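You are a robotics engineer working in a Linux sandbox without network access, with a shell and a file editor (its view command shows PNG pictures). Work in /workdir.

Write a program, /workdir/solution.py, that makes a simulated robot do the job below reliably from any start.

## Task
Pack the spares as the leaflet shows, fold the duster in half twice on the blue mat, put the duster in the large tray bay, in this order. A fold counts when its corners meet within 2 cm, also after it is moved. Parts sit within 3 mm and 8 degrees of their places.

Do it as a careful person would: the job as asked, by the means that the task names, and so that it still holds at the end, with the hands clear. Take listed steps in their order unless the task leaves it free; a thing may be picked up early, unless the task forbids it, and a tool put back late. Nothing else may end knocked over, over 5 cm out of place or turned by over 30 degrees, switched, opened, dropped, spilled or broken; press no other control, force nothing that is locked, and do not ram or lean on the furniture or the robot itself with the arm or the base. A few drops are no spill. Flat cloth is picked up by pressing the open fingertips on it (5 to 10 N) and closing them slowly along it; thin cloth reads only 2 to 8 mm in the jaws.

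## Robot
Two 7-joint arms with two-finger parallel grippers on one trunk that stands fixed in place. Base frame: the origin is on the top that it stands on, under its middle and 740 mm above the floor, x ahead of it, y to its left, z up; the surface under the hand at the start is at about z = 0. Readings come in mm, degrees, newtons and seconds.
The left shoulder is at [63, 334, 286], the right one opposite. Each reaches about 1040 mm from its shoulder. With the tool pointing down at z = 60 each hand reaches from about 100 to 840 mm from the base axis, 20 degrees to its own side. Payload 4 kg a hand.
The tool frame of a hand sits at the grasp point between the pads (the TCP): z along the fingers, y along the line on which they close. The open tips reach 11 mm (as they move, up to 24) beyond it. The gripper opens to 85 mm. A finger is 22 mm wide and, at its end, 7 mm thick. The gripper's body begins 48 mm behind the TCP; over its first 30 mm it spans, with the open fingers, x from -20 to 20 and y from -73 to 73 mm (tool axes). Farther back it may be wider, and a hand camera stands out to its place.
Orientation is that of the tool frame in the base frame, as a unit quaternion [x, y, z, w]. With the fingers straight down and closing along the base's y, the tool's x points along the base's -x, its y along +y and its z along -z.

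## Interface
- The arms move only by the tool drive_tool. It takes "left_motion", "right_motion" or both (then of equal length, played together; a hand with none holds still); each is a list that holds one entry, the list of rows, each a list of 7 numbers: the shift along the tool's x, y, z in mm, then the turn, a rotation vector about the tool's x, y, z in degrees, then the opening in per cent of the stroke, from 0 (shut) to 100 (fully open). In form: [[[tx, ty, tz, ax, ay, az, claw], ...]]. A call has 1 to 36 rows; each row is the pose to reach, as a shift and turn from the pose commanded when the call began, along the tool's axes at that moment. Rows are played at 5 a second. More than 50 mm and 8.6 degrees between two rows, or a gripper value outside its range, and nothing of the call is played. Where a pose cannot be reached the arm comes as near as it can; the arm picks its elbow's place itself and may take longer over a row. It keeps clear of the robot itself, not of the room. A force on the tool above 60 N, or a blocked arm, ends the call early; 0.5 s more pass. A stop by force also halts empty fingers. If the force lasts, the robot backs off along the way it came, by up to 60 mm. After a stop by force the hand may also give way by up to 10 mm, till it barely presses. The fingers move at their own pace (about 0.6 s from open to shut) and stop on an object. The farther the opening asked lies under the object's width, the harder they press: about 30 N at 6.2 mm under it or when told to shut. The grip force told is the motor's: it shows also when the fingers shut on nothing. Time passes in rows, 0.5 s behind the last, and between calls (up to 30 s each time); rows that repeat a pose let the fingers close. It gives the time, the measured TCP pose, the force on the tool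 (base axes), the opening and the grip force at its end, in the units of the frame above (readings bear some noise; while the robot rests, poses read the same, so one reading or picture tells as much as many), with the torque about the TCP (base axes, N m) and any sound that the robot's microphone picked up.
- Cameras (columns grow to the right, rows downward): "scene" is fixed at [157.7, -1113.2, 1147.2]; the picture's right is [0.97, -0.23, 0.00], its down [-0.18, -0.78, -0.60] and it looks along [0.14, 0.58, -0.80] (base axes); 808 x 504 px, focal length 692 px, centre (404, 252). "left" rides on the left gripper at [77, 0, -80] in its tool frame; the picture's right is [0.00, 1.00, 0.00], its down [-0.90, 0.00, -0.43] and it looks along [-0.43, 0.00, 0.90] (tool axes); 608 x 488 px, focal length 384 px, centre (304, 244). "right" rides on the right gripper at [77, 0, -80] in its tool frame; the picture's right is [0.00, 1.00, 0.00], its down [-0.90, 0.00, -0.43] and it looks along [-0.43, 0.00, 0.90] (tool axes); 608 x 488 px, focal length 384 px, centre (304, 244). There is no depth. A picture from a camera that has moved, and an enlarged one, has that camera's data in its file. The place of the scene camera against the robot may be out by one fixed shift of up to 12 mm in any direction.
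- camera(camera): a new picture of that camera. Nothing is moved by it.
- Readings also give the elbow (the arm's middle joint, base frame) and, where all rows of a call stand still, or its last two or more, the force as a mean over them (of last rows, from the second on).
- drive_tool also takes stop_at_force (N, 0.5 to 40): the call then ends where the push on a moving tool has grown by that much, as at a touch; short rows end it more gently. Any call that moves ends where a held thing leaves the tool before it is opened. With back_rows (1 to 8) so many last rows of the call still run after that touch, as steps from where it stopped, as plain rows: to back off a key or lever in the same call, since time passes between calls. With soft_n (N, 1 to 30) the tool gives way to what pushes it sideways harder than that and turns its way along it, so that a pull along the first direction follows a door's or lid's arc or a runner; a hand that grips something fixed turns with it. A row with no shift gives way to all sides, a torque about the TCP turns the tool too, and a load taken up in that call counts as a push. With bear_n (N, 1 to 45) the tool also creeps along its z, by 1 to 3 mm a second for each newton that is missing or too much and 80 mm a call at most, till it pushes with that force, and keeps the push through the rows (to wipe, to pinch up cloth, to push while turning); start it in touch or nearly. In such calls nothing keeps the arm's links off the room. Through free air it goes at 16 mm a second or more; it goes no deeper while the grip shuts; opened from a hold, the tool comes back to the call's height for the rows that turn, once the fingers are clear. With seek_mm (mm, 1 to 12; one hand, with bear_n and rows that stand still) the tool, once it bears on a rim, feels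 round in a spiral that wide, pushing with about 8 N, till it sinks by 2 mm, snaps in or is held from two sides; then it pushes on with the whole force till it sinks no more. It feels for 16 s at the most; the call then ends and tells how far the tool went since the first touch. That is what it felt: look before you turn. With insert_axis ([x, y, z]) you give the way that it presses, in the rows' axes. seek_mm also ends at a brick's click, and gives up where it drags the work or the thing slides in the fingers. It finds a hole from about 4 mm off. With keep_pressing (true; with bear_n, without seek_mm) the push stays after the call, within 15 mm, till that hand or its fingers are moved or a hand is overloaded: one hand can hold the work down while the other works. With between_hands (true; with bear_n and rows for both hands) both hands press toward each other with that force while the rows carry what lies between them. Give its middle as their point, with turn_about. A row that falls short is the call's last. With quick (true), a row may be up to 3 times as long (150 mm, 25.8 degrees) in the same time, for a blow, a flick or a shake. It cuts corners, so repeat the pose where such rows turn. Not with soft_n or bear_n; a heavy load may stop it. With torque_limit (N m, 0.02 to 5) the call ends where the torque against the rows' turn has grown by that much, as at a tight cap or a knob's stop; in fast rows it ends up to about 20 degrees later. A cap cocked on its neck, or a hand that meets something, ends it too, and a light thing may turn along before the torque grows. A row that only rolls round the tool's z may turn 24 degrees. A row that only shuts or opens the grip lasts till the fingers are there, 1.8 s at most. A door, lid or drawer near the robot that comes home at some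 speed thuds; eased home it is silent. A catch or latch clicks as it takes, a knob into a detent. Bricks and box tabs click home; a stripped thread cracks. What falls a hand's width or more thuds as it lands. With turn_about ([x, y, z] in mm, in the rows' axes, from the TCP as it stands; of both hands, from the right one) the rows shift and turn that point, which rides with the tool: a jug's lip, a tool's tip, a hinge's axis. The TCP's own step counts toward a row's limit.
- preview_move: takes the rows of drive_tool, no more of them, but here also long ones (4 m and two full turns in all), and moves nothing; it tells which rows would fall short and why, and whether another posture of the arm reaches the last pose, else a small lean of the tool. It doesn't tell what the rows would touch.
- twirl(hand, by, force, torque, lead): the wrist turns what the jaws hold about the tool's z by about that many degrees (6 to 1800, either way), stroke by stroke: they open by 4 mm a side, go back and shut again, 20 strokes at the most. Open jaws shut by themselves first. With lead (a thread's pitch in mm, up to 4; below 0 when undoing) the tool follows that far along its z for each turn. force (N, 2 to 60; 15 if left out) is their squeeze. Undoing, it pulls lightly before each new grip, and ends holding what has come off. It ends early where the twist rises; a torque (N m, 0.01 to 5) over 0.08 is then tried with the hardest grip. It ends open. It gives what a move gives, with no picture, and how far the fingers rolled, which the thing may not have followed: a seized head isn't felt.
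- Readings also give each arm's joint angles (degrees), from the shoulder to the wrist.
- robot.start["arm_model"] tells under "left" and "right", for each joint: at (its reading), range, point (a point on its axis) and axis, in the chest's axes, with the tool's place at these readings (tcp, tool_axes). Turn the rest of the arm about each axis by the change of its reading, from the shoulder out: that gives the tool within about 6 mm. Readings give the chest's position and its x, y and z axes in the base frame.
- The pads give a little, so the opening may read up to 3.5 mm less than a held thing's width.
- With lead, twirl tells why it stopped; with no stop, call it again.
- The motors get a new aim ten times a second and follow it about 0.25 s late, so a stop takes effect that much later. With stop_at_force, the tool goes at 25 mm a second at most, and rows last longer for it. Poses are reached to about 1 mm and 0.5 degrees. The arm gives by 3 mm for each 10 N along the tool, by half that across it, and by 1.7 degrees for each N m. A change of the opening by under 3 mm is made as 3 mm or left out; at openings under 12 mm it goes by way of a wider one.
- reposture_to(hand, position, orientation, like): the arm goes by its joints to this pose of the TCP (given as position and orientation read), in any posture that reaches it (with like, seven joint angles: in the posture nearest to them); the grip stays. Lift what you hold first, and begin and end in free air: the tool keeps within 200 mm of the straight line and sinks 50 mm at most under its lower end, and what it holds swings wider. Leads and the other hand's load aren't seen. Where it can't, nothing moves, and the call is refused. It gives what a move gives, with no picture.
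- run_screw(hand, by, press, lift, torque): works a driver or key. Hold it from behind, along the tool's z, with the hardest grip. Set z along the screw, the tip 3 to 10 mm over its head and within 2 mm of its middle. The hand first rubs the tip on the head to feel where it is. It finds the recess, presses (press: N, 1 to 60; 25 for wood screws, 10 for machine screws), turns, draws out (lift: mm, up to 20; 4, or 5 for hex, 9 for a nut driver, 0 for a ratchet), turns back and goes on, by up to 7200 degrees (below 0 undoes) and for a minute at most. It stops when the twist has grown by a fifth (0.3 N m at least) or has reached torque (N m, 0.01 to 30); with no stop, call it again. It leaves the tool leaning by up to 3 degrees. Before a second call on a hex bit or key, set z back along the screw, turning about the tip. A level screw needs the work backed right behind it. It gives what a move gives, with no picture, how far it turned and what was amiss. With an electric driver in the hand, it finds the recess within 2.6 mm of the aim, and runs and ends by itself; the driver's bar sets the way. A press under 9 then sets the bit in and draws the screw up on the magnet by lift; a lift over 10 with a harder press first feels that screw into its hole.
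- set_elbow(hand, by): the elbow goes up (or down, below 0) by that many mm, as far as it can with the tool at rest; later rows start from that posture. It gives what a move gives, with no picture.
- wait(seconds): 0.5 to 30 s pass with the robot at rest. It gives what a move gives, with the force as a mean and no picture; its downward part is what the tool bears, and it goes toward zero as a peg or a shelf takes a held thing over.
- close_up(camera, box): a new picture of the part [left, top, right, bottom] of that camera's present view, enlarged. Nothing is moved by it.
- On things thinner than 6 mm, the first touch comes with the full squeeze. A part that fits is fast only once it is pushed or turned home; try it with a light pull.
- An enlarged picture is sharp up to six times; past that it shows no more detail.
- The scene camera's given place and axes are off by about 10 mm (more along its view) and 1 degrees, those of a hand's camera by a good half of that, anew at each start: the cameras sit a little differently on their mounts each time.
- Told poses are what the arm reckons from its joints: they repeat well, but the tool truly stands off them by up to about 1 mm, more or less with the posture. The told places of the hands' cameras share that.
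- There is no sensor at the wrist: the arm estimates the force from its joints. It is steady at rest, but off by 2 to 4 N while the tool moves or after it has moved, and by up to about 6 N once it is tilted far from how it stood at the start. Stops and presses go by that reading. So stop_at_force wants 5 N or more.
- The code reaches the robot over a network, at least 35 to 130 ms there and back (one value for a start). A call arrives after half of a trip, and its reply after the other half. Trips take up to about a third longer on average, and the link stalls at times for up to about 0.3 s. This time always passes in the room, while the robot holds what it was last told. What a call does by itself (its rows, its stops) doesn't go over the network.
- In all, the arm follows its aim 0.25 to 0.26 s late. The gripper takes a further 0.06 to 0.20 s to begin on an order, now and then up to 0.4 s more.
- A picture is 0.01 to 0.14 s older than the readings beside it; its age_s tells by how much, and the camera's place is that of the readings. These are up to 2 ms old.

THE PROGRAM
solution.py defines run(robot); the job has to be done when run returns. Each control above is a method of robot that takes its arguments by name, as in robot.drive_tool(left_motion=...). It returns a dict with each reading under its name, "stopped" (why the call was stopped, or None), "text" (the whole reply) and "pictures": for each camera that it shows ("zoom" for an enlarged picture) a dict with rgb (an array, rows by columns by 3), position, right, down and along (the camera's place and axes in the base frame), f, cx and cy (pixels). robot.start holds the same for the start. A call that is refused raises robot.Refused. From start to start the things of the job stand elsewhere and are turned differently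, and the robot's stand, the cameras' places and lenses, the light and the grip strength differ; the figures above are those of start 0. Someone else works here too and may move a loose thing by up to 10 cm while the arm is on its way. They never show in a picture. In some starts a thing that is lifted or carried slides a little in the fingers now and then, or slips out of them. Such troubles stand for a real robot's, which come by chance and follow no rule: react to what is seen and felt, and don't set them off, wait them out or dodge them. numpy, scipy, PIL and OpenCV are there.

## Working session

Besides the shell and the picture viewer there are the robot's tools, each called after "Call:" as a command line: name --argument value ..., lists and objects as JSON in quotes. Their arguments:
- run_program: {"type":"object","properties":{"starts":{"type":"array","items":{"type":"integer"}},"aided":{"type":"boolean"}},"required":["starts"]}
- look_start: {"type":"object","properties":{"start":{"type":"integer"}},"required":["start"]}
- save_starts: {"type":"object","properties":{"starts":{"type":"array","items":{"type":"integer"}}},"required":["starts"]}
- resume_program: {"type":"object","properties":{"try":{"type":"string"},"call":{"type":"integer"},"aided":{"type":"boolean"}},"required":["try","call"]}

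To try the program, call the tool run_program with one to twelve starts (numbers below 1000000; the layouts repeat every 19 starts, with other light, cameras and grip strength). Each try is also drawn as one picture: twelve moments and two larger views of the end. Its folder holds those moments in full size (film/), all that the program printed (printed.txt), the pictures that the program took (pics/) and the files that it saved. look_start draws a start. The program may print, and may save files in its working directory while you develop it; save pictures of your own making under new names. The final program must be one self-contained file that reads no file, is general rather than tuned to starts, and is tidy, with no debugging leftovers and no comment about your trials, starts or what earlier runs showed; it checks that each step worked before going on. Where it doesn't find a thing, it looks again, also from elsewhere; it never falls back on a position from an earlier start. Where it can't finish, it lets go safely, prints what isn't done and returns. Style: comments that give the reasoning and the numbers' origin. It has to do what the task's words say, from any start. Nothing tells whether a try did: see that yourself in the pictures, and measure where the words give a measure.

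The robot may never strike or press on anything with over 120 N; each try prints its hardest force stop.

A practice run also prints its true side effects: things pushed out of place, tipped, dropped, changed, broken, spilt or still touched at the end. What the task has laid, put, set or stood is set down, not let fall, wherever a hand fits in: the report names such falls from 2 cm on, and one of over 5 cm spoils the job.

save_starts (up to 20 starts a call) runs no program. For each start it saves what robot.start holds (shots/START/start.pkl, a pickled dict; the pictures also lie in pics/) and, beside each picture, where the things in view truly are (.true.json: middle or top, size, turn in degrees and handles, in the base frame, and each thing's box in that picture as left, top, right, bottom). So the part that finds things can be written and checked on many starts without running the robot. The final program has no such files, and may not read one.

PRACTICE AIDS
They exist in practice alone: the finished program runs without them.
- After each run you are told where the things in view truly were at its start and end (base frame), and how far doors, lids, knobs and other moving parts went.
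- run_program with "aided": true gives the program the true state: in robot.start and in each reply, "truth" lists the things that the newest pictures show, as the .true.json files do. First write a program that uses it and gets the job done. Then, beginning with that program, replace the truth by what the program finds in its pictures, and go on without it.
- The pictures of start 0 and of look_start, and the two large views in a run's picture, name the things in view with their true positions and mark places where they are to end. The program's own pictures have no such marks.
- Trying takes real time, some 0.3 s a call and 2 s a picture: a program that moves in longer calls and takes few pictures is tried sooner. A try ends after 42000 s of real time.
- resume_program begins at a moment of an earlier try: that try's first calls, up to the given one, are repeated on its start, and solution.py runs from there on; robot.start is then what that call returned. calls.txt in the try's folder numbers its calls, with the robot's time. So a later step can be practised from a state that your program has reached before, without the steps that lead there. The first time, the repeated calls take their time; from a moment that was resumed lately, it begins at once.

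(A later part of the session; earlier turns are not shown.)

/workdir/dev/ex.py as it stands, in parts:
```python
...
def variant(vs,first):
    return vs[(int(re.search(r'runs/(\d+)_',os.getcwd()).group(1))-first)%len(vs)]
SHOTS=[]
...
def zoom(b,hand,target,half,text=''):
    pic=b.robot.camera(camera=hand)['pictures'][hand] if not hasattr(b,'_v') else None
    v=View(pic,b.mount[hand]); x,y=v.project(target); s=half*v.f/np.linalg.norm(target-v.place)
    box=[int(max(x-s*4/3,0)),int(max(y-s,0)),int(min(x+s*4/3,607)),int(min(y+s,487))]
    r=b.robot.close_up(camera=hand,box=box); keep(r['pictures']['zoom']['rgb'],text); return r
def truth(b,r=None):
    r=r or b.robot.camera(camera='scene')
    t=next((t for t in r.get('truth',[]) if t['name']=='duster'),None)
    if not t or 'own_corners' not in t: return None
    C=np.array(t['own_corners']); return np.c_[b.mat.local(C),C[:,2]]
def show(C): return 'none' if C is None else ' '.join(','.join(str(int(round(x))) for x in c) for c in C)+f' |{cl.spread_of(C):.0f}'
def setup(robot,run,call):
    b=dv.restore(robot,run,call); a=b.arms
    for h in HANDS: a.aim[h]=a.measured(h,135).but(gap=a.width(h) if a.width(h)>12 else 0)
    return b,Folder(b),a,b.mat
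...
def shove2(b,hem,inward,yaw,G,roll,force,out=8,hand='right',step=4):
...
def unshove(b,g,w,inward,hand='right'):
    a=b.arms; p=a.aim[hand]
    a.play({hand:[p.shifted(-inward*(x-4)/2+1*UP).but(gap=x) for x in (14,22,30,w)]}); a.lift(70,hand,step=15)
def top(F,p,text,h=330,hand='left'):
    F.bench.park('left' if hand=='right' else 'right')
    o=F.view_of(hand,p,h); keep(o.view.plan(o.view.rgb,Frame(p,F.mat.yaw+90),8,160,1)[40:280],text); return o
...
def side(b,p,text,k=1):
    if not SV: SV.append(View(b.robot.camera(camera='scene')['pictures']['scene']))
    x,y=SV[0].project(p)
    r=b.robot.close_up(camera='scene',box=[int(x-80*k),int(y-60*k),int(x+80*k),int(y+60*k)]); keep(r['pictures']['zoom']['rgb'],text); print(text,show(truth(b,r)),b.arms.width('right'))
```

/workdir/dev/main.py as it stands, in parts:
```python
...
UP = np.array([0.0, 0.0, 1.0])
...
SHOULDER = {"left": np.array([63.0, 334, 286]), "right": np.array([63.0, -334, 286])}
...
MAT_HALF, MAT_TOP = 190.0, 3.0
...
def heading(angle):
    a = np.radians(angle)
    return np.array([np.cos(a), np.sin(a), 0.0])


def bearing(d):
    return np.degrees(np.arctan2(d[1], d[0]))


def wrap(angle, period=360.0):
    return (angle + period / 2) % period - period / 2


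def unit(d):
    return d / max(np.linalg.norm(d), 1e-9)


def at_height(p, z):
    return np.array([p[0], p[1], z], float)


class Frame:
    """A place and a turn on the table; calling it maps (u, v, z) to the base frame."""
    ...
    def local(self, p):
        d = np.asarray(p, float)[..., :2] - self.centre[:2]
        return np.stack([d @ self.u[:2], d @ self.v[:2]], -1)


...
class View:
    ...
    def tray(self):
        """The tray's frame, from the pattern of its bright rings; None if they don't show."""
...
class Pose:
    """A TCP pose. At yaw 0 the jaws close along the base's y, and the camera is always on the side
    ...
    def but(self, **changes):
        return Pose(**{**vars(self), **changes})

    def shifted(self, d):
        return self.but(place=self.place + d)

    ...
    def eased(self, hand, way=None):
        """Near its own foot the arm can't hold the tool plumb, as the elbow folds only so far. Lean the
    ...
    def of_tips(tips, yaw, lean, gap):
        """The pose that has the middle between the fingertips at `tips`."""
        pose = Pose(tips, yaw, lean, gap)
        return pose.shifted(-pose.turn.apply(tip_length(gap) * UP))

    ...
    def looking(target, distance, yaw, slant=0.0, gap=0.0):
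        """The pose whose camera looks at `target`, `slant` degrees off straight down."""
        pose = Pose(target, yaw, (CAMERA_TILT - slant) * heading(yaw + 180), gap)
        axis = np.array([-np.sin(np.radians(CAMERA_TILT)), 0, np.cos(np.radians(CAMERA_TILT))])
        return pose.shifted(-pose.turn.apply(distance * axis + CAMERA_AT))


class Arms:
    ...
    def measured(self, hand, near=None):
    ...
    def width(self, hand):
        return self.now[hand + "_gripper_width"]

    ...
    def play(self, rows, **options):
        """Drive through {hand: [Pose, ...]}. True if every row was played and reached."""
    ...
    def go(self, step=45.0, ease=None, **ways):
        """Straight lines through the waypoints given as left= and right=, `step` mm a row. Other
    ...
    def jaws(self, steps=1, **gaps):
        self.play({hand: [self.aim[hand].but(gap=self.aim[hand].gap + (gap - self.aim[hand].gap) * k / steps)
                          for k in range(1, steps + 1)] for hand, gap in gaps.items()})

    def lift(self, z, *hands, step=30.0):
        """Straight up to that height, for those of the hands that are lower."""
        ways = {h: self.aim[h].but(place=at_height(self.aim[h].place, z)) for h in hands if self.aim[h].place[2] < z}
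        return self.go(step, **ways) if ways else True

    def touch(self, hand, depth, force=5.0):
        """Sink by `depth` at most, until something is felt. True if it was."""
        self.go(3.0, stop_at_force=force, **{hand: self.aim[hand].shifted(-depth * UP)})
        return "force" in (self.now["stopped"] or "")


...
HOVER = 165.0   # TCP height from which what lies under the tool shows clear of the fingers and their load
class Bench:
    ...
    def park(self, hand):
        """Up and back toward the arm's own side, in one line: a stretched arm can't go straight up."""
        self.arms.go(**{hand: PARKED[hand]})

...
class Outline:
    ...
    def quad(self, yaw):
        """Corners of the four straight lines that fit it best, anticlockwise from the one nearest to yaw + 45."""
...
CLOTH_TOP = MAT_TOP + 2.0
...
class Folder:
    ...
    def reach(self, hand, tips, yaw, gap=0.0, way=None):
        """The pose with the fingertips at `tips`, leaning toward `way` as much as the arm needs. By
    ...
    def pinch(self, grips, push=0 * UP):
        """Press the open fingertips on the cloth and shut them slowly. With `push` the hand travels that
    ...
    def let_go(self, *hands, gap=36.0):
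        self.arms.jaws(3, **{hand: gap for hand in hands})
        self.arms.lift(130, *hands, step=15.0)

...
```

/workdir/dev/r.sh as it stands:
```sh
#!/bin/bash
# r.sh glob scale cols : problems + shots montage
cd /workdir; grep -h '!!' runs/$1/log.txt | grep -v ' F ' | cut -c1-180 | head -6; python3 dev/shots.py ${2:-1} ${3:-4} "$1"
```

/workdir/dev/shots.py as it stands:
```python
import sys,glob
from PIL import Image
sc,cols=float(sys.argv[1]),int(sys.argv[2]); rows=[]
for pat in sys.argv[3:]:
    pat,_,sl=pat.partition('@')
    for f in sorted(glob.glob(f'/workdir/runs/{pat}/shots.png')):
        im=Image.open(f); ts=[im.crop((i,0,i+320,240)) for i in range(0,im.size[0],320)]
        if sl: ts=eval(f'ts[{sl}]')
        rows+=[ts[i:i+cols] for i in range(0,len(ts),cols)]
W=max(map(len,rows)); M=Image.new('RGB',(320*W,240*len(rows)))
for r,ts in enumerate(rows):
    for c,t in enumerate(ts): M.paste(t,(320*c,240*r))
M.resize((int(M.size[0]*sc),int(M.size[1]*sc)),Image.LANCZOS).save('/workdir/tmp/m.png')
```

View /workdir/tmp/m.png

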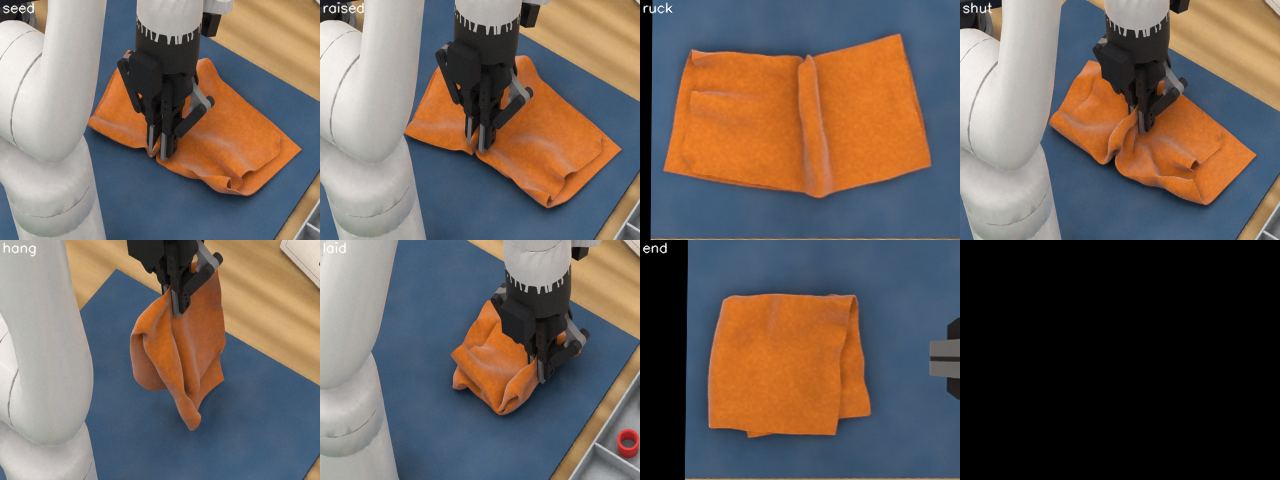

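```bash
cd /workdir
cat > solution.py <<'E'
import sys; sys.path.insert(0,'/workdir/dev')
from ex import *
def run(robot):
    b,F,a,mat=setup(robot,'047_start0',90)
    o=top(F,mat(20,70),'half',430); q=o.quad(mat.yaw); SHOTS.clear()
    L,R=(q[1]+q[2])/2,(q[0]+q[3])/2; along=unit(R-L); yaw=135+wrap(bearing(along)+135)
    f=Frame((q[2]+q[3])/2,bearing(along)); b.park('left')
    F.pinch({'right':F.reach('right',f(0,9,CLOTH_TOP),yaw,80)})
    a.go(10.,right=a.aim['right'].shifted(15*UP)); side(b,f(0,60,20),'raised')
    a.jaws(3,right=40); a.lift(110,'right',step=15)
    o=top(F,mat(20,70),'ruck',430); print(show(truth(b))); b.park('left')
    x,y=f.local(o.points).T; m=abs(y-55)<15; print(np.median(x[m&(x<0)]),np.median(x[m&(x>0)]))
    c=f(0,62,7.5)
    g=F.reach('right',c,yaw,56); a.go(right=g.shifted(70*UP)); a.go(10.,right=g); side(b,c+20*UP,'astride')
    a.play({'right':[F.reach('right',c,yaw,x) for x in (48,40,32,24,14,0,0)]}); side(b,c+20*UP,'shut')
    a.go(12.,right=F.reach('right',at_height(c,70),yaw)); side(b,c+40*UP,'half')
    a.go(12.,right=F.reach('right',at_height(c,150),yaw)); side(b,c+80*UP,'hang')
    a.go(12.,-mat.v,right=[F.reach('right',f(u,62,z),yaw,way=-mat.v) for u,z in((0,120),(30,95),(75,55),(115,12))])
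    side(b,c+40*along,'laid'); F.let_go('right',gap=40)
    top(F,mat(70,70),'end',330); print(show(truth(b)))
E
```

```text
(no output)
```

Call:
resume_program --try "047_start0" --call 90 --aided true

```text
start 0: the program ran to its end; ended at 270 s after 36 calls; force stops 0; side effects: none; picture: runs/054_start0/film.png
truly, at the start (base frame, mm): spares tray middle [389.0, -438.0, 12.0], turned -45.0 degrees; red wire nozzle middle [608.0, -462.0, 23.0], turned -26.0 degrees; yellow wire nozzle middle [434.0, -600.0, 23.0], turned -18.0 degrees; green wire nozzle middle [576.0, -572.0, 23.0], turned -57.0 degrees; spare sensor middle [660.0, -409.0, 23.0], turned -68.0 degrees; oil dropper middle [600.0, -630.0, 37.0], turned -82.0 degrees; grease pot middle [521.0, -691.0, 16.0], turned -14.0 degrees; test wire spool middle [541.0, -516.0, 17.0], turned -57.0 degrees; fuse pack middle [497.0, -552.0, 16.0], turned -34.0 degrees; duster middle [184.0, -192.0, 23.0], its own corners [[86.0, -217.0, 16.0], [173.0, -241.0, 5.0], [193.0, -240.0, 18.0], [220.0, -118.0, 4.0]], 24% lying open; blue mat top [159.0, -202.0, 3.0], turned -45.0 degrees; large tray bay top [344.0, -483.0, 4.0], turned -45.0 degrees; leaflet middle [567.0, -94.0, 133.0], turned -63.0 degrees
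truly, at the end (base frame, mm): spares tray middle [389.0, -438.0, 12.0], turned -45.0 degrees; red wire nozzle middle [608.0, -462.0, 23.0], turned -26.0 degrees; yellow wire nozzle middle [434.0, -600.0, 23.0], turned -18.0 degrees; green wire nozzle middle [576.0, -572.0, 23.0], turned -57.0 degrees; spare sensor middle [660.0, -409.0, 23.0], turned -68.0 degrees; oil dropper middle [600.0, -630.0, 37.0], turned -82.0 degrees; grease pot middle [521.0, -691.0, 16.0], turned -14.0 degrees; test wire spool middle [541.0, -516.0, 17.0], turned -57.0 degrees; fuse pack middle [497.0, -552.0, 16.0], turned -34.0 degrees; duster middle [271.0, -221.0, 12.0], its own corners [[256.0, -146.0, 4.0], [271.0, -156.0, 9.0], [286.0, -138.0, 11.0], [253.0, -137.0, 20.0]], 26% lying open; blue mat top [159.0, -202.0, 3.0], turned -45.0 degrees; large tray bay top [344.0, -483.0, 4.0], turned -45.0 degrees; leaflet middle [567.0, -94.0, 133.0], turned -63.0 degrees
raised 152,102,4 125,101,12 -106,111,7 -107,110,4 |260 3.9
152,102,4 126,103,12 -106,111,7 -107,110,4 |260
-110.35452213192664 126.19043666690675
astride 152,102,4 126,103,12 -106,111,7 -107,110,4 |260 56.3
shut 152,102,4 109,103,12 -81,119,8 -101,109,4 |253 8.1
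half 125,106,4 81,107,13 -38,130,4 -62,114,4 |188 3.6
hang 35,108,8 32,108,57 2,128,65 18,109,39 |69 3.6
laid 29,109,4 47,112,9 45,135,13 21,113,20 |33 4.5
29,109,4 47,113,9 45,136,11 21,113,20 |34
```

```bash
bash /workdir/dev/r.sh '054*'
```

```text
(no output)
```

View /workdir/tmp/m.png

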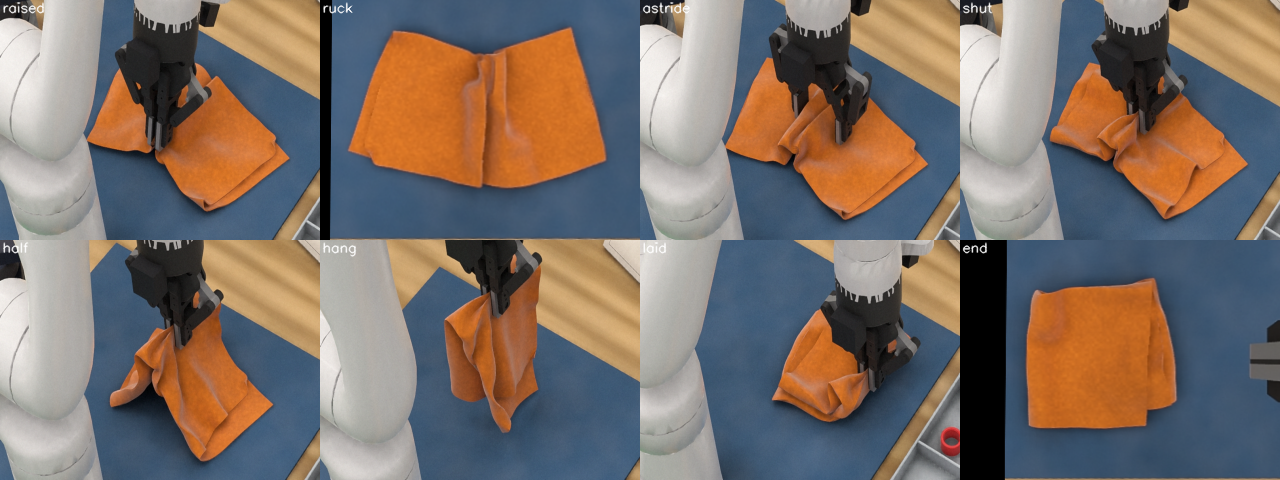

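```bash
cd /workdir
cat > solution.py <<'E'
import sys; sys.path.insert(0,'/workdir/dev')
from ex import *
def run(robot):
    mode=variant(['back','page'],55)
    b,F,a,mat=setup(robot,'047_start0',90)
    o=top(F,mat(20,70),'half',430); q=o.quad(mat.yaw); SHOTS.clear()
    L,R=(0.56*q[1]+0.44*q[2]),(0.56*q[0]+0.44*q[3]); along=unit(R-L); yaw=135+wrap(bearing(along)+135)
    f=Frame(L,bearing(along)); b.park('left'); G=46; n=np.linalg.norm(R-L)
    shove2(b,L,along,yaw,G,2,12); side(b,f(G,0,20),'shut')
    def way(path,step=12.): return a.go(step,-mat.v,right=[F.reach('right',f(u,0,z),yaw,way=-mat.v) for u,z in path])
    if mode=='back':
        way([(G+10,60),(G+50,160),(130,250)],20.); side(b,f(130,0,130),'hang',1.3)
        way([(130,232),(160,205),(215,150),(262,105)]); side(b,f(200,0,50),'half',1.2)
        C=truth(b); tail=f.local(mat(*C[:2,:2].mean(axis=0))); print(tail)
        a.go(12.,-mat.v,right=[F.reach('right',f(u,v,z),yaw,way=-mat.v) for u,v,z in((tail[0]+105,0,75),(tail[0]+G+5,0,35),(tail[0]+G-6,0,14))])
        side(b,f(200,0,20),'laid')
        p=a.aim['right']; a.play({'right':[p.shifted(-along*(x-4)/2).but(gap=x) for x in (14,22,30,40)]}); side(b,f(200,0,20),'open'); a.lift(130,'right',step=15)
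    else:
        held,hinge=a.aim['right'],f(n/2,0); radius=n/2-G+4
        a.go(12.0, right=[Pose.of_tips(hinge-(radius+2*t)*np.cos(np.pi*t)*along+(8+10*t+(radius-12)*np.sin(np.pi*t))*UP,held.yaw,-35*t*along,0.0) for t in np.linspace(0,1,9)[1:]])
        side(b,f(200,0,20),'laid'); a.jaws(2,right=22.0); side(b,f(200,0,20),'open')
        out=a.aim['right'].but(lean=-10*along)
        a.go(6.0,right=[out.shifted(45*along+2*UP),out.shifted(50*along+60*UP)]); a.lift(HOVER,'right'); side(b,f(200,0,20),'out')
    top(F,mat(70,70),'end',330); print(show(truth(b)))
E
```

```text
(no output)
```

Call:
resume_program --try "047_start0" --call 90 --aided true

```text
start 0: the program ran to its end; ended at 237 s after 24 calls; force stops 0; side effects: none; picture: runs/055_start0/film.png
truly, at the start (base frame, mm): spares tray middle [389.0, -438.0, 12.0], turned -45.0 degrees; red wire nozzle middle [608.0, -462.0, 23.0], turned -26.0 degrees; yellow wire nozzle middle [434.0, -600.0, 23.0], turned -18.0 degrees; green wire nozzle middle [576.0, -572.0, 23.0], turned -57.0 degrees; spare sensor middle [660.0, -409.0, 23.0], turned -68.0 degrees; oil dropper middle [600.0, -630.0, 37.0], turned -82.0 degrees; grease pot middle [521.0, -691.0, 16.0], turned -14.0 degrees; test wire spool middle [541.0, -516.0, 17.0], turned -57.0 degrees; fuse pack middle [497.0, -552.0, 16.0], turned -34.0 degrees; duster middle [184.0, -192.0, 23.0], its own corners [[86.0, -217.0, 16.0], [173.0, -241.0, 5.0], [193.0, -240.0, 18.0], [220.0, -118.0, 4.0]], 24% lying open; blue mat top [159.0, -202.0, 3.0], turned -45.0 degrees; large tray bay top [344.0, -483.0, 4.0], turned -45.0 degrees; leaflet middle [567.0, -94.0, 133.0], turned -63.0 degrees
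truly, at the end (base frame, mm): spares tray middle [389.0, -438.0, 12.0], turned -45.0 degrees; red wire nozzle middle [608.0, -462.0, 23.0], turned -26.0 degrees; yellow wire nozzle middle [434.0, -600.0, 23.0], turned -18.0 degrees; green wire nozzle middle [576.0, -572.0, 23.0], turned -57.0 degrees; spare sensor middle [660.0, -409.0, 23.0], turned -68.0 degrees; oil dropper middle [600.0, -630.0, 37.0], turned -82.0 degrees; grease pot middle [521.0, -691.0, 16.0], turned -14.0 degrees; test wire spool middle [541.0, -516.0, 17.0], turned -57.0 degrees; fuse pack middle [497.0, -552.0, 16.0], turned -34.0 degrees; duster middle [281.0, -211.0, 13.0], its own corners [[274.0, -113.0, 4.0], [292.0, -140.0, 4.0], [285.0, -137.0, 17.0], [288.0, -153.0, 10.0]], 27% lying open; blue mat top [159.0, -202.0, 3.0], turned -45.0 degrees; large tray bay top [344.0, -483.0, 4.0], turned -45.0 degrees; leaflet middle [567.0, -94.0, 133.0], turned -63.0 degrees
shut 158,129,4 143,133,12 -111,128,14 -93,124,15 |269 7.3
hang 31,138,8 45,136,23 -2,136,256 4,123,252 |250 3.1
half 18,145,4 50,139,4 122,136,114 132,125,108 |156 3.1
[155.1  57.1]
laid 18,145,4 50,139,4 47,128,20 62,123,14 |50 3.1
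open 18,145,4 50,139,4 43,135,17 57,127,10 |43 40.3
18,145,4 50,139,4 43,136,17 57,127,10 |43
```

Call:
resume_program --try "047_start0" --call 90 --aided true

```text
start 0: the program ran to its end; ended at 236 s after 21 calls; force stops 0; side effects: none; picture: runs/056_start0/film.png
truly, at the start (base frame, mm): spares tray middle [389.0, -438.0, 12.0], turned -45.0 degrees; red wire nozzle middle [608.0, -462.0, 23.0], turned -26.0 degrees; yellow wire nozzle middle [434.0, -600.0, 23.0], turned -18.0 degrees; green wire nozzle middle [576.0, -572.0, 23.0], turned -57.0 degrees; spare sensor middle [660.0, -409.0, 23.0], turned -68.0 degrees; oil dropper middle [600.0, -630.0, 37.0], turned -82.0 degrees; grease pot middle [521.0, -691.0, 16.0], turned -14.0 degrees; test wire spool middle [541.0, -516.0, 17.0], turned -57.0 degrees; fuse pack middle [497.0, -552.0, 16.0], turned -34.0 degrees; duster middle [184.0, -192.0, 23.0], its own corners [[86.0, -217.0, 16.0], [173.0, -241.0, 5.0], [193.0, -240.0, 18.0], [220.0, -118.0, 4.0]], 24% lying open; blue mat top [159.0, -202.0, 3.0], turned -45.0 degrees; large tray bay top [344.0, -483.0, 4.0], turned -45.0 degrees; leaflet middle [567.0, -94.0, 133.0], turned -63.0 degrees
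truly, at the end (base frame, mm): spares tray middle [389.0, -438.0, 12.0], turned -45.0 degrees; red wire nozzle middle [608.0, -462.0, 23.0], turned -26.0 degrees; yellow wire nozzle middle [434.0, -600.0, 23.0], turned -18.0 degrees; green wire nozzle middle [576.0, -572.0, 23.0], turned -57.0 degrees; spare sensor middle [660.0, -409.0, 23.0], turned -68.0 degrees; oil dropper middle [600.0, -630.0, 37.0], turned -82.0 degrees; grease pot middle [521.0, -691.0, 16.0], turned -14.0 degrees; test wire spool middle [541.0, -516.0, 17.0], turned -57.0 degrees; fuse pack middle [497.0, -552.0, 16.0], turned -34.0 degrees; duster middle [276.0, -213.0, 9.0], its own corners [[361.0, -223.0, 4.0], [353.0, -208.0, 12.0], [371.0, -219.0, 18.0], [356.0, -215.0, 27.0]], 26% lying open; blue mat top [159.0, -202.0, 3.0], turned -45.0 degrees; large tray bay top [344.0, -483.0, 4.0], turned -45.0 degrees; leaflet middle [567.0, -94.0, 133.0], turned -63.0 degrees
shut 158,129,4 141,133,12 -114,125,20 -107,111,14 |273 3.1
laid 158,129,4 141,133,12 116,140,32 103,101,43 |72 3.1
open 158,129,4 141,133,12 128,140,38 91,99,26 |77 21.6
out 158,129,4 142,134,12 162,139,18 149,131,27 |25 21.6
158,129,4 142,134,12 162,139,18 149,131,27 |25
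```

```bash
bash /workdir/dev/r.sh '05[56]*' 0.9 6
```

```text
(no output)
```

View /workdir/tmp/m.png

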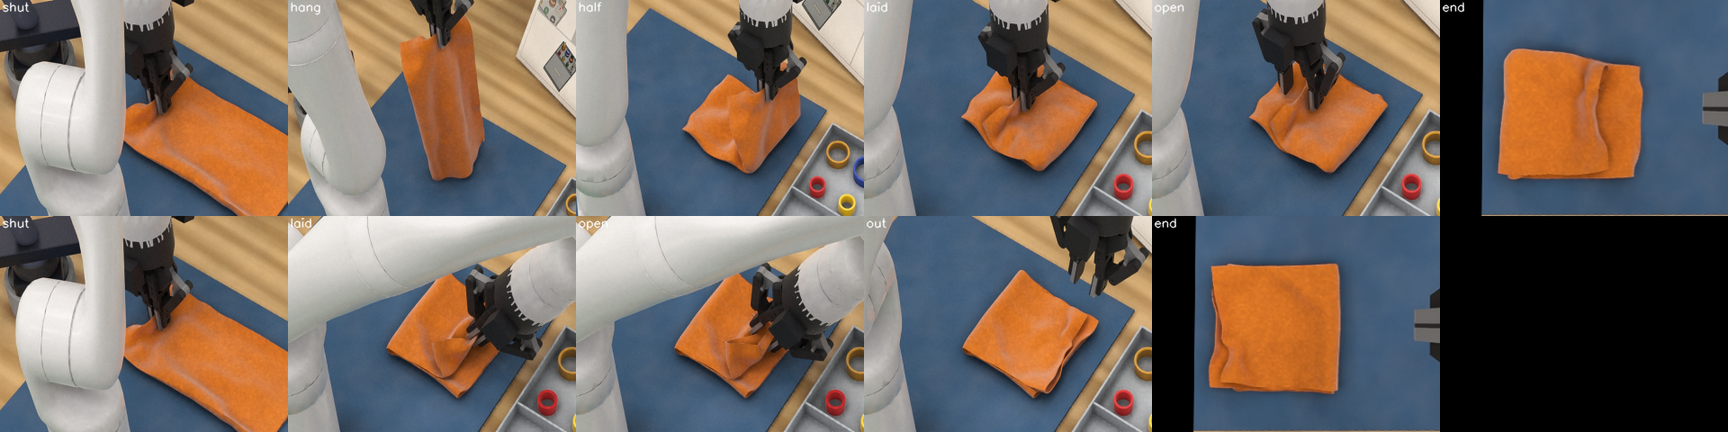

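```bash
cd /workdir && tail -3 runs/056_start0/calls.txt | cut -c1-100
cat > solution.py <<'E'
import sys; sys.path.insert(0,'/workdir/dev')
from ex import *
def close(F,p,text):
    b=F.bench; b.arms.go(right=Pose.looking(at_height(p,12),190,F.yaw+60,55)); r=zoom(b,'right',at_height(p,12),45,text); print(text,show(truth(b,r)))
def run(robot):
    b,F,a,mat=setup(robot,'047_start0',111); b.park('left'); c=mat(145,115)
    close(F,c,'before')
    def press(p,n,yaw=225):
        a.go(right=F.reach('right',at_height(p,60),yaw)); a.go(10.,right=F.reach('right',at_height(p,14),yaw)); a.touch('right',14)
        a.play({'right':[a.aim['right']]*8},bear_n=n); a.lift(90,'right',step=12)
    press(mat(143,120),10); close(F,c,'p10')
    press(mat(143,120),30); close(F,c,'p30')
    for p in ((128,120),(113,120),(140,95),(125,95),(140,70),(125,70)): press(mat(*p),10)
    close(F,c,'pats')
    for v in (75,100,122):
        a.go(right=F.reach('right',mat(70,v,60),225)); a.go(10.,right=[F.reach('right',mat(70,v,10),225),F.reach('right',mat(170,v,10),225)]); a.lift(90,'right')
    close(F,c,'sweep10')
    for v in (75,100,122):
        a.go(right=F.reach('right',mat(90,v,60),225)); a.go(10.,right=[F.reach('right',mat(90,v,8),225),F.reach('right',mat(170,v,8),225)]); a.lift(90,'right')
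    close(F,c,'sweep8')
    robot.wait(seconds=15); close(F,c,'wait')
E
```

```text
109 235.0 s drive_tool
110 235.1 s camera
111 235.5 s camera
```

Call:
resume_program --try "056_start0" --call 111 --aided true

```text
start 0: the program ran to its end; ended at 376 s after 81 calls; force stops 0; side effects: none; picture: runs/057_start0/film.png
truly, at the start (base frame, mm): spares tray middle [389.0, -438.0, 12.0], turned -45.0 degrees; red wire nozzle middle [608.0, -462.0, 23.0], turned -26.0 degrees; yellow wire nozzle middle [434.0, -600.0, 23.0], turned -18.0 degrees; green wire nozzle middle [576.0, -572.0, 23.0], turned -57.0 degrees; spare sensor middle [660.0, -409.0, 23.0], turned -68.0 degrees; oil dropper middle [600.0, -630.0, 37.0], turned -82.0 degrees; grease pot middle [521.0, -691.0, 16.0], turned -14.0 degrees; test wire spool middle [541.0, -516.0, 17.0], turned -57.0 degrees; fuse pack middle [497.0, -552.0, 16.0], turned -34.0 degrees; duster middle [184.0, -192.0, 23.0], its own corners [[86.0, -217.0, 16.0], [173.0, -241.0, 5.0], [193.0, -240.0, 18.0], [220.0, -118.0, 4.0]], 24% lying open; blue mat top [159.0, -202.0, 3.0], turned -45.0 degrees; large tray bay top [344.0, -483.0, 4.0], turned -45.0 degrees; leaflet middle [567.0, -94.0, 133.0], turned -63.0 degrees
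truly, at the end (base frame, mm): spares tray middle [389.0, -438.0, 12.0], turned -45.0 degrees; red wire nozzle middle [608.0, -462.0, 23.0], turned -26.0 degrees; yellow wire nozzle middle [434.0, -600.0, 23.0], turned -18.0 degrees; green wire nozzle middle [576.0, -572.0, 23.0], turned -57.0 degrees; spare sensor middle [660.0, -409.0, 23.0], turned -68.0 degrees; oil dropper middle [600.0, -630.0, 37.0], turned -82.0 degrees; grease pot middle [521.0, -691.0, 16.0], turned -14.0 degrees; test wire spool middle [541.0, -516.0, 17.0], turned -57.0 degrees; fuse pack middle [497.0, -552.0, 16.0], turned -34.0 degrees; duster middle [340.0, -279.0, 18.0], its own corners [[380.0, -265.0, 18.0], [390.0, -254.0, 29.0], [400.0, -253.0, 18.0], [396.0, -251.0, 1.0]], 14% lying open; blue mat top [159.0, -202.0, 3.0], turned -45.0 degrees; large tray bay top [344.0, -483.0, 4.0], turned -45.0 degrees; leaflet middle [567.0, -94.0, 133.0], turned -63.0 degrees
before 158,129,4 142,134,12 162,139,18 149,131,27 |25
p10 158,129,4 139,133,8 165,139,11 151,134,12 |26
p30 158,129,4 139,133,8 165,139,11 151,135,13 |26
pats 158,129,4 139,133,7 164,140,6 152,140,12 |26
sweep10 195,113,14 195,126,25 200,136,17 203,135,1 |27
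sweep8 201,113,18 200,128,29 207,135,18 202,134,1 |29
wait 201,113,18 200,128,29 207,135,18 202,134,1 |29
```

```bash
bash /workdir/dev/r.sh '057*' 1 4
```

```text
(no output)
```

View /workdir/tmp/m.png

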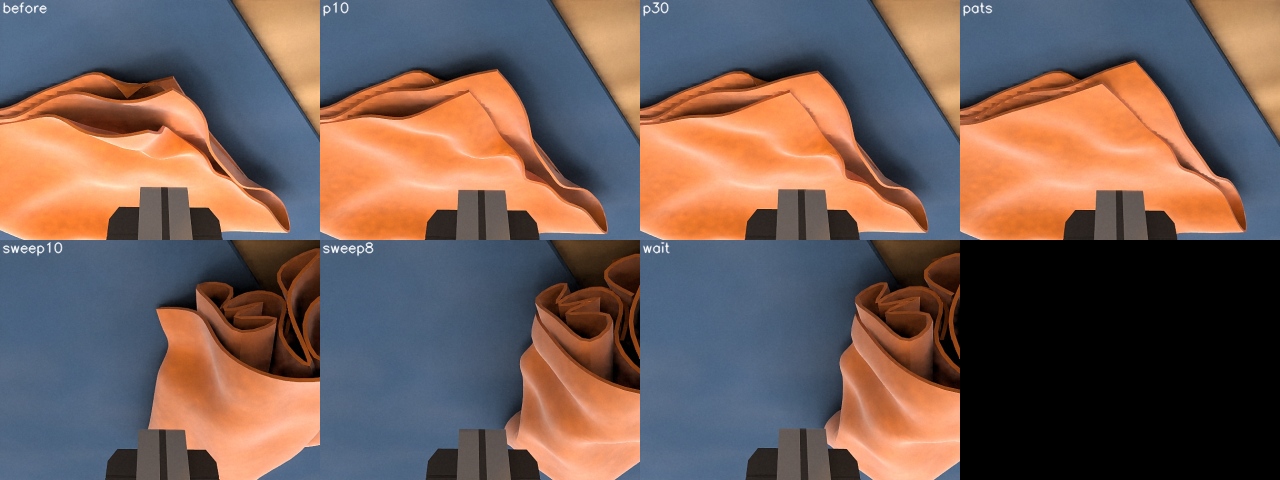

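```bash
cd /workdir && grep -n close_up runs/057_start0/calls.txt | head -5
cat > solution.py <<'E'
import sys; sys.path.insert(0,'/workdir/dev')
from ex import *
def run(robot):
    mode,at,G,roll=variant([('end',38,52,3.5),('hem',38,52,3.5),('corner',34,80,0)],58)
    b,F,a,mat=setup(robot,'047_start0',165); tray=b.tray
    o=top(F,mat(80,70),'quarter',330); q=o.quad(mat.yaw); print(show(truth(b))); b.park('left')
    along=unit(q[0]-q[1]); inv=np.cross(along,UP)
    if mode=='end': inward=-along; hem=q[0]+at*inv
    elif mode=='hem': inward=inv; hem=q[0]-at*along
    else: inward=unit(inv-along)
    if mode!='corner':
        yaw=135+wrap(bearing(inward)+90-135,180) if mode=='hem' else 135+wrap(bearing(inward)+90-135)
        shove2(b,hem,inward,yaw,G,roll,12)
    else:
        yaw=135+wrap(bearing(inward)-135,180)
        F.pinch({'right':F.reach('right',q[0]+at*inward,yaw,85)})
    side(b,mat(130,100,20),'shut'); held=a.aim['right'].but(lean=0*UP)
    a.go(15.,right=[held.shifted(d*inward+z*UP) for d,z in((3,30),(20,90),(30,160))]); side(b,mat(120,100,110),'hang')
    turn=wrap(tray.yaw+180-bearing(inward)); turn+=360*(held.yaw+turn<-10)-360*(held.yaw+turn>290); yaw=held.yaw+turn; print(held.yaw,yaw)
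    d=at_height(o.middle-held.place,0); v=-64-np.cross(-inward,d)[2]
    a.go(20.,right=[Pose(tray(-70,10,200),held.yaw+turn/2),Pose(tray(-70,v,200),yaw)])
    a.go(12.,-tray.u,right=[Pose(tray(u,v,z),yaw) for u,z in((-70,150),(-55,120),(-15,75),(25,38))]); side(b,tray(0,-64,20),'laid')
    p=a.aim['right']; a.play({'right':[p.shifted(tray.u*(x-4)/2).but(gap=x) for x in (14,22,30,40)]}); a.lift(130,'right',step=15)
    top(F,tray(0,-64),'in',300,'right'); print(show(truth(b)))
E
```

```text
100:100 214.4 s close_up
102:102 220.9 s close_up
104:104 222.7 s close_up
107:107 228.3 s close_up
115:115 241.2 s close_up
```

```bash
cd /workdir && grep close_up runs/057_start0/calls.txt | tail -7 | tr '\n' ';'
```

```text
115 241.2 s close_up;123 253.7 s close_up;131 265.9 s close_up;164 316.7 s close_up;176 338.8 s close_up;188 359.6 s close_up;192 376.4 s close_up;
```

Call:
resume_program --try "057_start0" --call 164 --aided true

```text
start 0: the program ran to its end; ended at 356 s after 22 calls; force stops 0; side effects: none; picture: runs/058_start0/film.png
truly, at the start (base frame, mm): spares tray middle [389.0, -438.0, 12.0], turned -45.0 degrees; red wire nozzle middle [608.0, -462.0, 23.0], turned -26.0 degrees; yellow wire nozzle middle [434.0, -600.0, 23.0], turned -18.0 degrees; green wire nozzle middle [576.0, -572.0, 23.0], turned -57.0 degrees; spare sensor middle [660.0, -409.0, 23.0], turned -68.0 degrees; oil dropper middle [600.0, -630.0, 37.0], turned -82.0 degrees; grease pot middle [521.0, -691.0, 16.0], turned -14.0 degrees; test wire spool middle [541.0, -516.0, 17.0], turned -57.0 degrees; fuse pack middle [497.0, -552.0, 16.0], turned -34.0 degrees; duster middle [184.0, -192.0, 23.0], its own corners [[86.0, -217.0, 16.0], [173.0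, -241.0, 5.0], [193.0, -240.0, 18.0], [220.0, -118.0, 4.0]], 24% lying open; blue mat top [159.0, -202.0, 3.0], turned -45.0 degrees; large tray bay top [344.0, -483.0, 4.0], turned -45.0 degrees; leaflet middle [567.0, -94.0, 133.0], turned -63.0 degrees
truly, at the end (base frame, mm): spares tray middle [389.0, -438.0, 12.0], turned -45.0 degrees; red wire nozzle middle [608.0, -462.0, 23.0], turned -26.0 degrees; yellow wire nozzle middle [434.0, -600.0, 23.0], turned -18.0 degrees; green wire nozzle middle [576.0, -572.0, 23.0], turned -57.0 degrees; spare sensor middle [660.0, -409.0, 23.0], turned -68.0 degrees; oil dropper middle [600.0, -630.0, 37.0], turned -82.0 degrees; grease pot middle [521.0, -691.0, 16.0], turned -14.0 degrees; test wire spool middle [541.0, -516.0, 17.0], turned -57.0 degrees; fuse pack middle [497.0, -552.0, 16.0], turned -34.0 degrees; duster middle [352.0, -452.0, 13.0], its own corners [[437.0, -435.0, 26.0], [414.0, -483.0, 14.0], [431.0, -497.0, 8.0], [424.0, -487.0, 24.0]], 26% lying open; blue mat top [159.0, -202.0, 3.0], turned -45.0 degrees; large tray bay top [344.0, -483.0, 4.0], turned -45.0 degrees; leaflet middle [567.0, -94.0, 133.0], turned -63.0 degrees
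158,129,4 139,133,7 164,140,6 152,140,12 |26
shut 134,126,4 123,117,12 138,135,18 123,124,42 |40 7.6
hang 173,138,4 91,118,168 108,134,175 90,125,199 |212 5.6
223.83707011439816 224.26704373611187
laid 359,33,26 354,-24,20 369,-7,28 352,-17,50 |58 5.6
361,33,26 379,-17,14 401,-15,8 389,-13,24 |65
```

Call:
resume_program --try "057_start0" --call 164 --aided true

```text
start 0: the program ran to its end; ended at 356 s after 22 calls; force stops 0; side effects: none; picture: runs/059_start0/film.png
truly, at the start (base frame, mm): spares tray middle [389.0, -438.0, 12.0], turned -45.0 degrees; red wire nozzle middle [608.0, -462.0, 23.0], turned -26.0 degrees; yellow wire nozzle middle [434.0, -600.0, 23.0], turned -18.0 degrees; green wire nozzle middle [576.0, -572.0, 23.0], turned -57.0 degrees; spare sensor middle [660.0, -409.0, 23.0], turned -68.0 degrees; oil dropper middle [600.0, -630.0, 37.0], turned -82.0 degrees; grease pot middle [521.0, -691.0, 16.0], turned -14.0 degrees; test wire spool middle [541.0, -516.0, 17.0], turned -57.0 degrees; fuse pack middle [497.0, -552.0, 16.0], turned -34.0 degrees; duster middle [184.0, -192.0, 23.0], its own corners [[86.0, -217.0, 16.0], [173.0, -241.0, 5.0], [193.0, -240.0, 18.0], [220.0, -118.0, 4.0]], 24% lying open; blue mat top [159.0, -202.0, 3.0], turned -45.0 degrees; large tray bay top [344.0, -483.0, 4.0], turned -45.0 degrees; leaflet middle [567.0, -94.0, 133.0], turned -63.0 degrees
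truly, at the end (base frame, mm): spares tray middle [389.0, -438.0, 12.0], turned -45.0 degrees; red wire nozzle middle [608.0, -462.0, 23.0], turned -26.0 degrees; yellow wire nozzle middle [434.0, -600.0, 23.0], turned -18.0 degrees; green wire nozzle middle [576.0, -572.0, 23.0], turned -57.0 degrees; spare sensor middle [660.0, -409.0, 23.0], turned -68.0 degrees; oil dropper middle [600.0, -630.0, 37.0], turned -82.0 degrees; grease pot middle [521.0, -691.0, 16.0], turned -14.0 degrees; test wire spool middle [541.0, -516.0, 17.0], turned -57.0 degrees; fuse pack middle [497.0, -552.0, 16.0], turned -34.0 degrees; duster middle [332.0, -479.0, 13.0], its own corners [[340.0, -549.0, 22.0], [351.0, -540.0, 15.0], [331.0, -569.0, 18.0], [339.0, -560.0, 20.0]], 23% lying open; blue mat top [159.0, -202.0, 3.0], turned -45.0 degrees; large tray bay top [344.0, -483.0, 4.0], turned -45.0 degrees; leaflet middle [567.0, -94.0, 133.0], turned -63.0 degrees
158,129,4 139,133,7 164,140,6 152,140,12 |26
shut 151,101,16 130,102,16 161,104,20 149,103,21 |31 7.3
hang 149,70,171 129,69,172 159,68,176 147,70,178 |31 6.7
134.20481794742028 44.604436495866025
laid 352,-125,22 352,-104,23 352,-135,27 354,-124,29 |32 5.6
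374,-116,22 375,-102,15 381,-137,18 381,-125,20 |35
```

Call:
resume_program --try "057_start0" --call 164 --aided true

```text
start 0: the program ran to its end; ended at 359 s after 22 calls; force stops 0; side effects: none; picture: runs/060_start0/film.png
truly, at the start (base frame, mm): spares tray middle [389.0, -438.0, 12.0], turned -45.0 degrees; red wire nozzle middle [608.0, -462.0, 23.0], turned -26.0 degrees; yellow wire nozzle middle [434.0, -600.0, 23.0], turned -18.0 degrees; green wire nozzle middle [576.0, -572.0, 23.0], turned -57.0 degrees; spare sensor middle [660.0, -409.0, 23.0], turned -68.0 degrees; oil dropper middle [600.0, -630.0, 37.0], turned -82.0 degrees; grease pot middle [521.0, -691.0, 16.0], turned -14.0 degrees; test wire spool middle [541.0, -516.0, 17.0], turned -57.0 degrees; fuse pack middle [497.0, -552.0, 16.0], turned -34.0 degrees; duster middle [184.0, -192.0, 23.0], its own corners [[86.0, -217.0, 16.0], [173.0, -241.0, 5.0], [193.0, -240.0, 18.0], [220.0, -118.0, 4.0]], 24% lying open; blue mat top [159.0, -202.0, 3.0], turned -45.0 degrees; large tray bay top [344.0, -483.0, 4.0], turned -45.0 degrees; leaflet middle [567.0, -94.0, 133.0], turned -63.0 degrees
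truly, at the end (base frame, mm): spares tray middle [389.0, -438.0, 12.0], turned -45.0 degrees; red wire nozzle middle [608.0, -462.0, 23.0], turned -26.0 degrees; yellow wire nozzle middle [434.0, -600.0, 23.0], turned -18.0 degrees; green wire nozzle middle [576.0, -572.0, 23.0], turned -57.0 degrees; spare sensor middle [660.0, -409.0, 23.0], turned -68.0 degrees; oil dropper middle [600.0, -630.0, 37.0], turned -82.0 degrees; grease pot middle [521.0, -691.0, 16.0], turned -14.0 degrees; test wire spool middle [541.0, -516.0, 17.0], turned -57.0 degrees; fuse pack middle [497.0, -552.0, 16.0], turned -34.0 degrees; duster middle [297.0, -451.0, 19.0], its own corners [[323.0, -325.0, 1.0], [366.0, -506.0, 15.0], [387.0, -507.0, 15.0], [376.0, -504.0, 29.0]], 28% lying open; blue mat top [159.0, -202.0, 3.0], turned -45.0 degrees; large tray bay top [344.0, -483.0, 4.0], turned -45.0 degrees; leaflet middle [567.0, -94.0, 133.0], turned -63.0 degrees
158,129,4 139,133,7 164,140,6 152,140,12 |26
shut 157,128,4 146,123,18 157,140,16 154,127,33 |29 4.8
hang 158,128,5 123,100,172 136,118,173 132,106,191 |189 4.8
178.51039364336987 134.28459858865693
laid 203,30,1 354,-69,20 377,-65,25 364,-71,41 |200 4.8
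203,30,1 361,-67,15 377,-53,15 367,-59,29 |193
```

```bash
bash /workdir/dev/r.sh '0[56][890]_*' 0.9 5; cd /workdir; python3 dev/shots.py 0.9 5 '058*' '059*' '060*'
```

```text
(no output)
```

View /workdir/tmp/m.png

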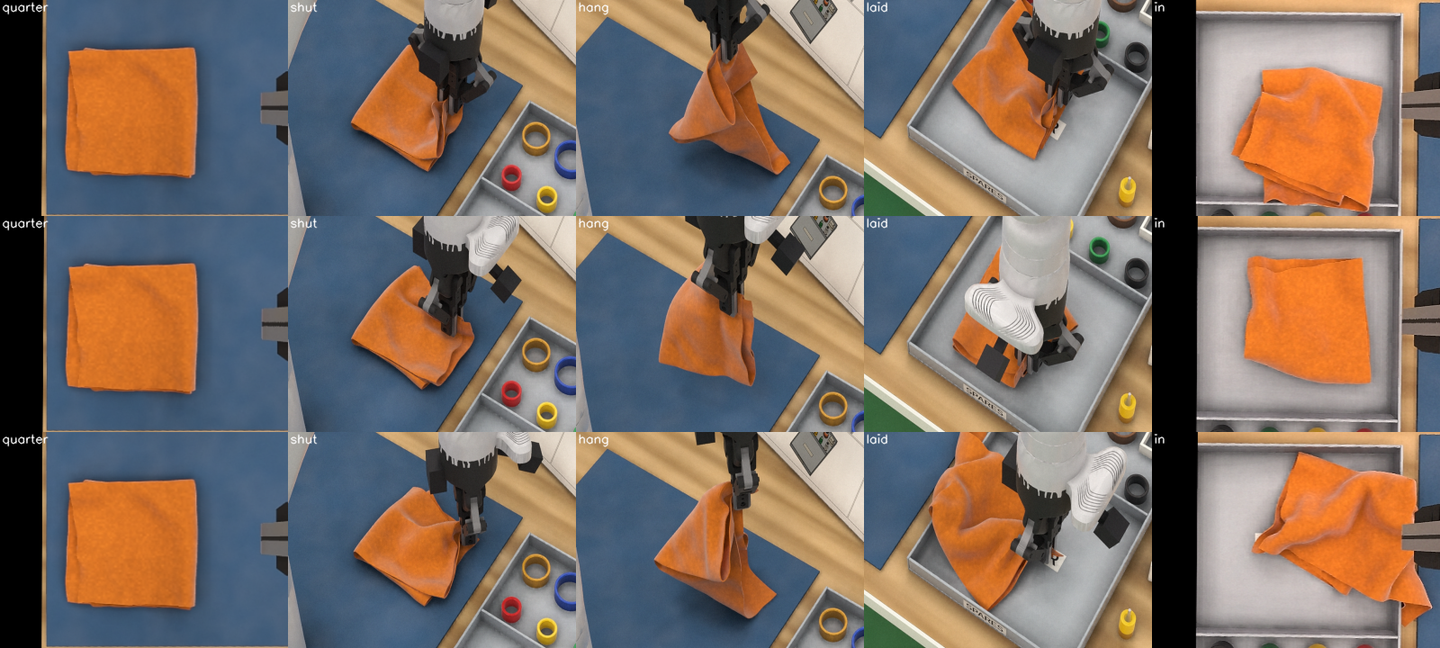

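```bash
cd /workdir
cat >> dev/ex.py <<'E'
def shove3(b,hem,inward,yaw,G,h,force,end=0,look=None,out=8,r0=None,hand='right'):
    """roll grows so that both tips stay down on a step of h mm"""
    a=b.arms; w=G+out; yaw=135+wrap(yaw-135)
    way=heading(yaw)*np.sign(heading(yaw)@(SHOULDER[hand]-hem))
    def pose(x):
        roll=r0 if r0 is not None else np.degrees(h/(max(x,14)+7)); tips=at_height(hem,MAT_TOP+h/2)+(G-max(x,8)/2)*inward
        g=Pose.of_tips(tips,yaw,roll*inward,x)
        for _ in range(3): g=Pose.of_tips(tips,yaw,Pose(g.place,yaw,roll*inward).eased(hand,way).lean,x)
        return g
    g=pose(w)
    a.go(**{hand:g.shifted(60*UP)}); a.go(15.,**{hand:g.shifted(12*UP)}); a.touch(hand,21)
    gaps=[w,w,w,*np.arange(w-4,max(12.5,end),-4),end,end,end]
    parts=[gaps] if look is None else [[x for x in gaps if lo<=x<hi] for hi,lo in((99,36),(36,22),(22,13),(13,0))]
    for part in parts:
        dz=a.aim[hand].place[2]-pose(a.aim[hand].gap).place[2]
        a.play({hand:[pose(x).shifted(dz*UP) for x in part]},bear_n=force)
        if look: look(part[-1])
    return g,w
def pat(F,*ps,n=10,yaw=225,hand='right'):
    a=F.arms
    for p in ps:
        a.go(**{hand:F.reach(hand,at_height(p,45),yaw)}); a.go(10.,**{hand:F.reach(hand,at_height(p,12),yaw)}); a.touch(hand,14,n); a.lift(70,hand,step=20)
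E
cat > solution.py <<'E'
import sys; sys.path.insert(0,'/workdir/dev')
from ex import *
def run(robot):
    b,F,a,mat=setup(robot,'047_start0',164); tray=b.tray
    for h,r0,force in ((3.3,3.5,12),(3.3,None,12),(4.5,None,20)):
        o=top(F,mat(80,70),'quarter',330); SHOTS.pop(); q=o.quad(mat.yaw); print(show(truth(b))); b.park('left')
        along=unit(q[0]-q[1]); inv=np.cross(along,UP); inward=-along; hem=q[0]+20*inv; yaw=135+wrap(bearing(inward)+90-135)
        def look(x):
            r=zoom(b,'right',at_height(hem+(52-max(x,8)/2)*inward-14*inv,a.measured('right').place[2]-14),26,str(x)); print(x,a.measured('right').place[2].round(1),a.width('right'),end='; ')
        g,w=shove3(b,hem,inward,yaw,52,h,force,look=look,r0=r0); held=a.aim['right']
        a.go(8.,right=held.shifted(30*UP)); look(0); print(show(truth(b)))
        a.go(8.,right=held.shifted(1*UP)); unshove(b,g,w,inward)
        pat(F,hem+24*inward,hem+24*inward+35*inv)
    print(show(truth(b)))
E
```

```text
(no output)
```

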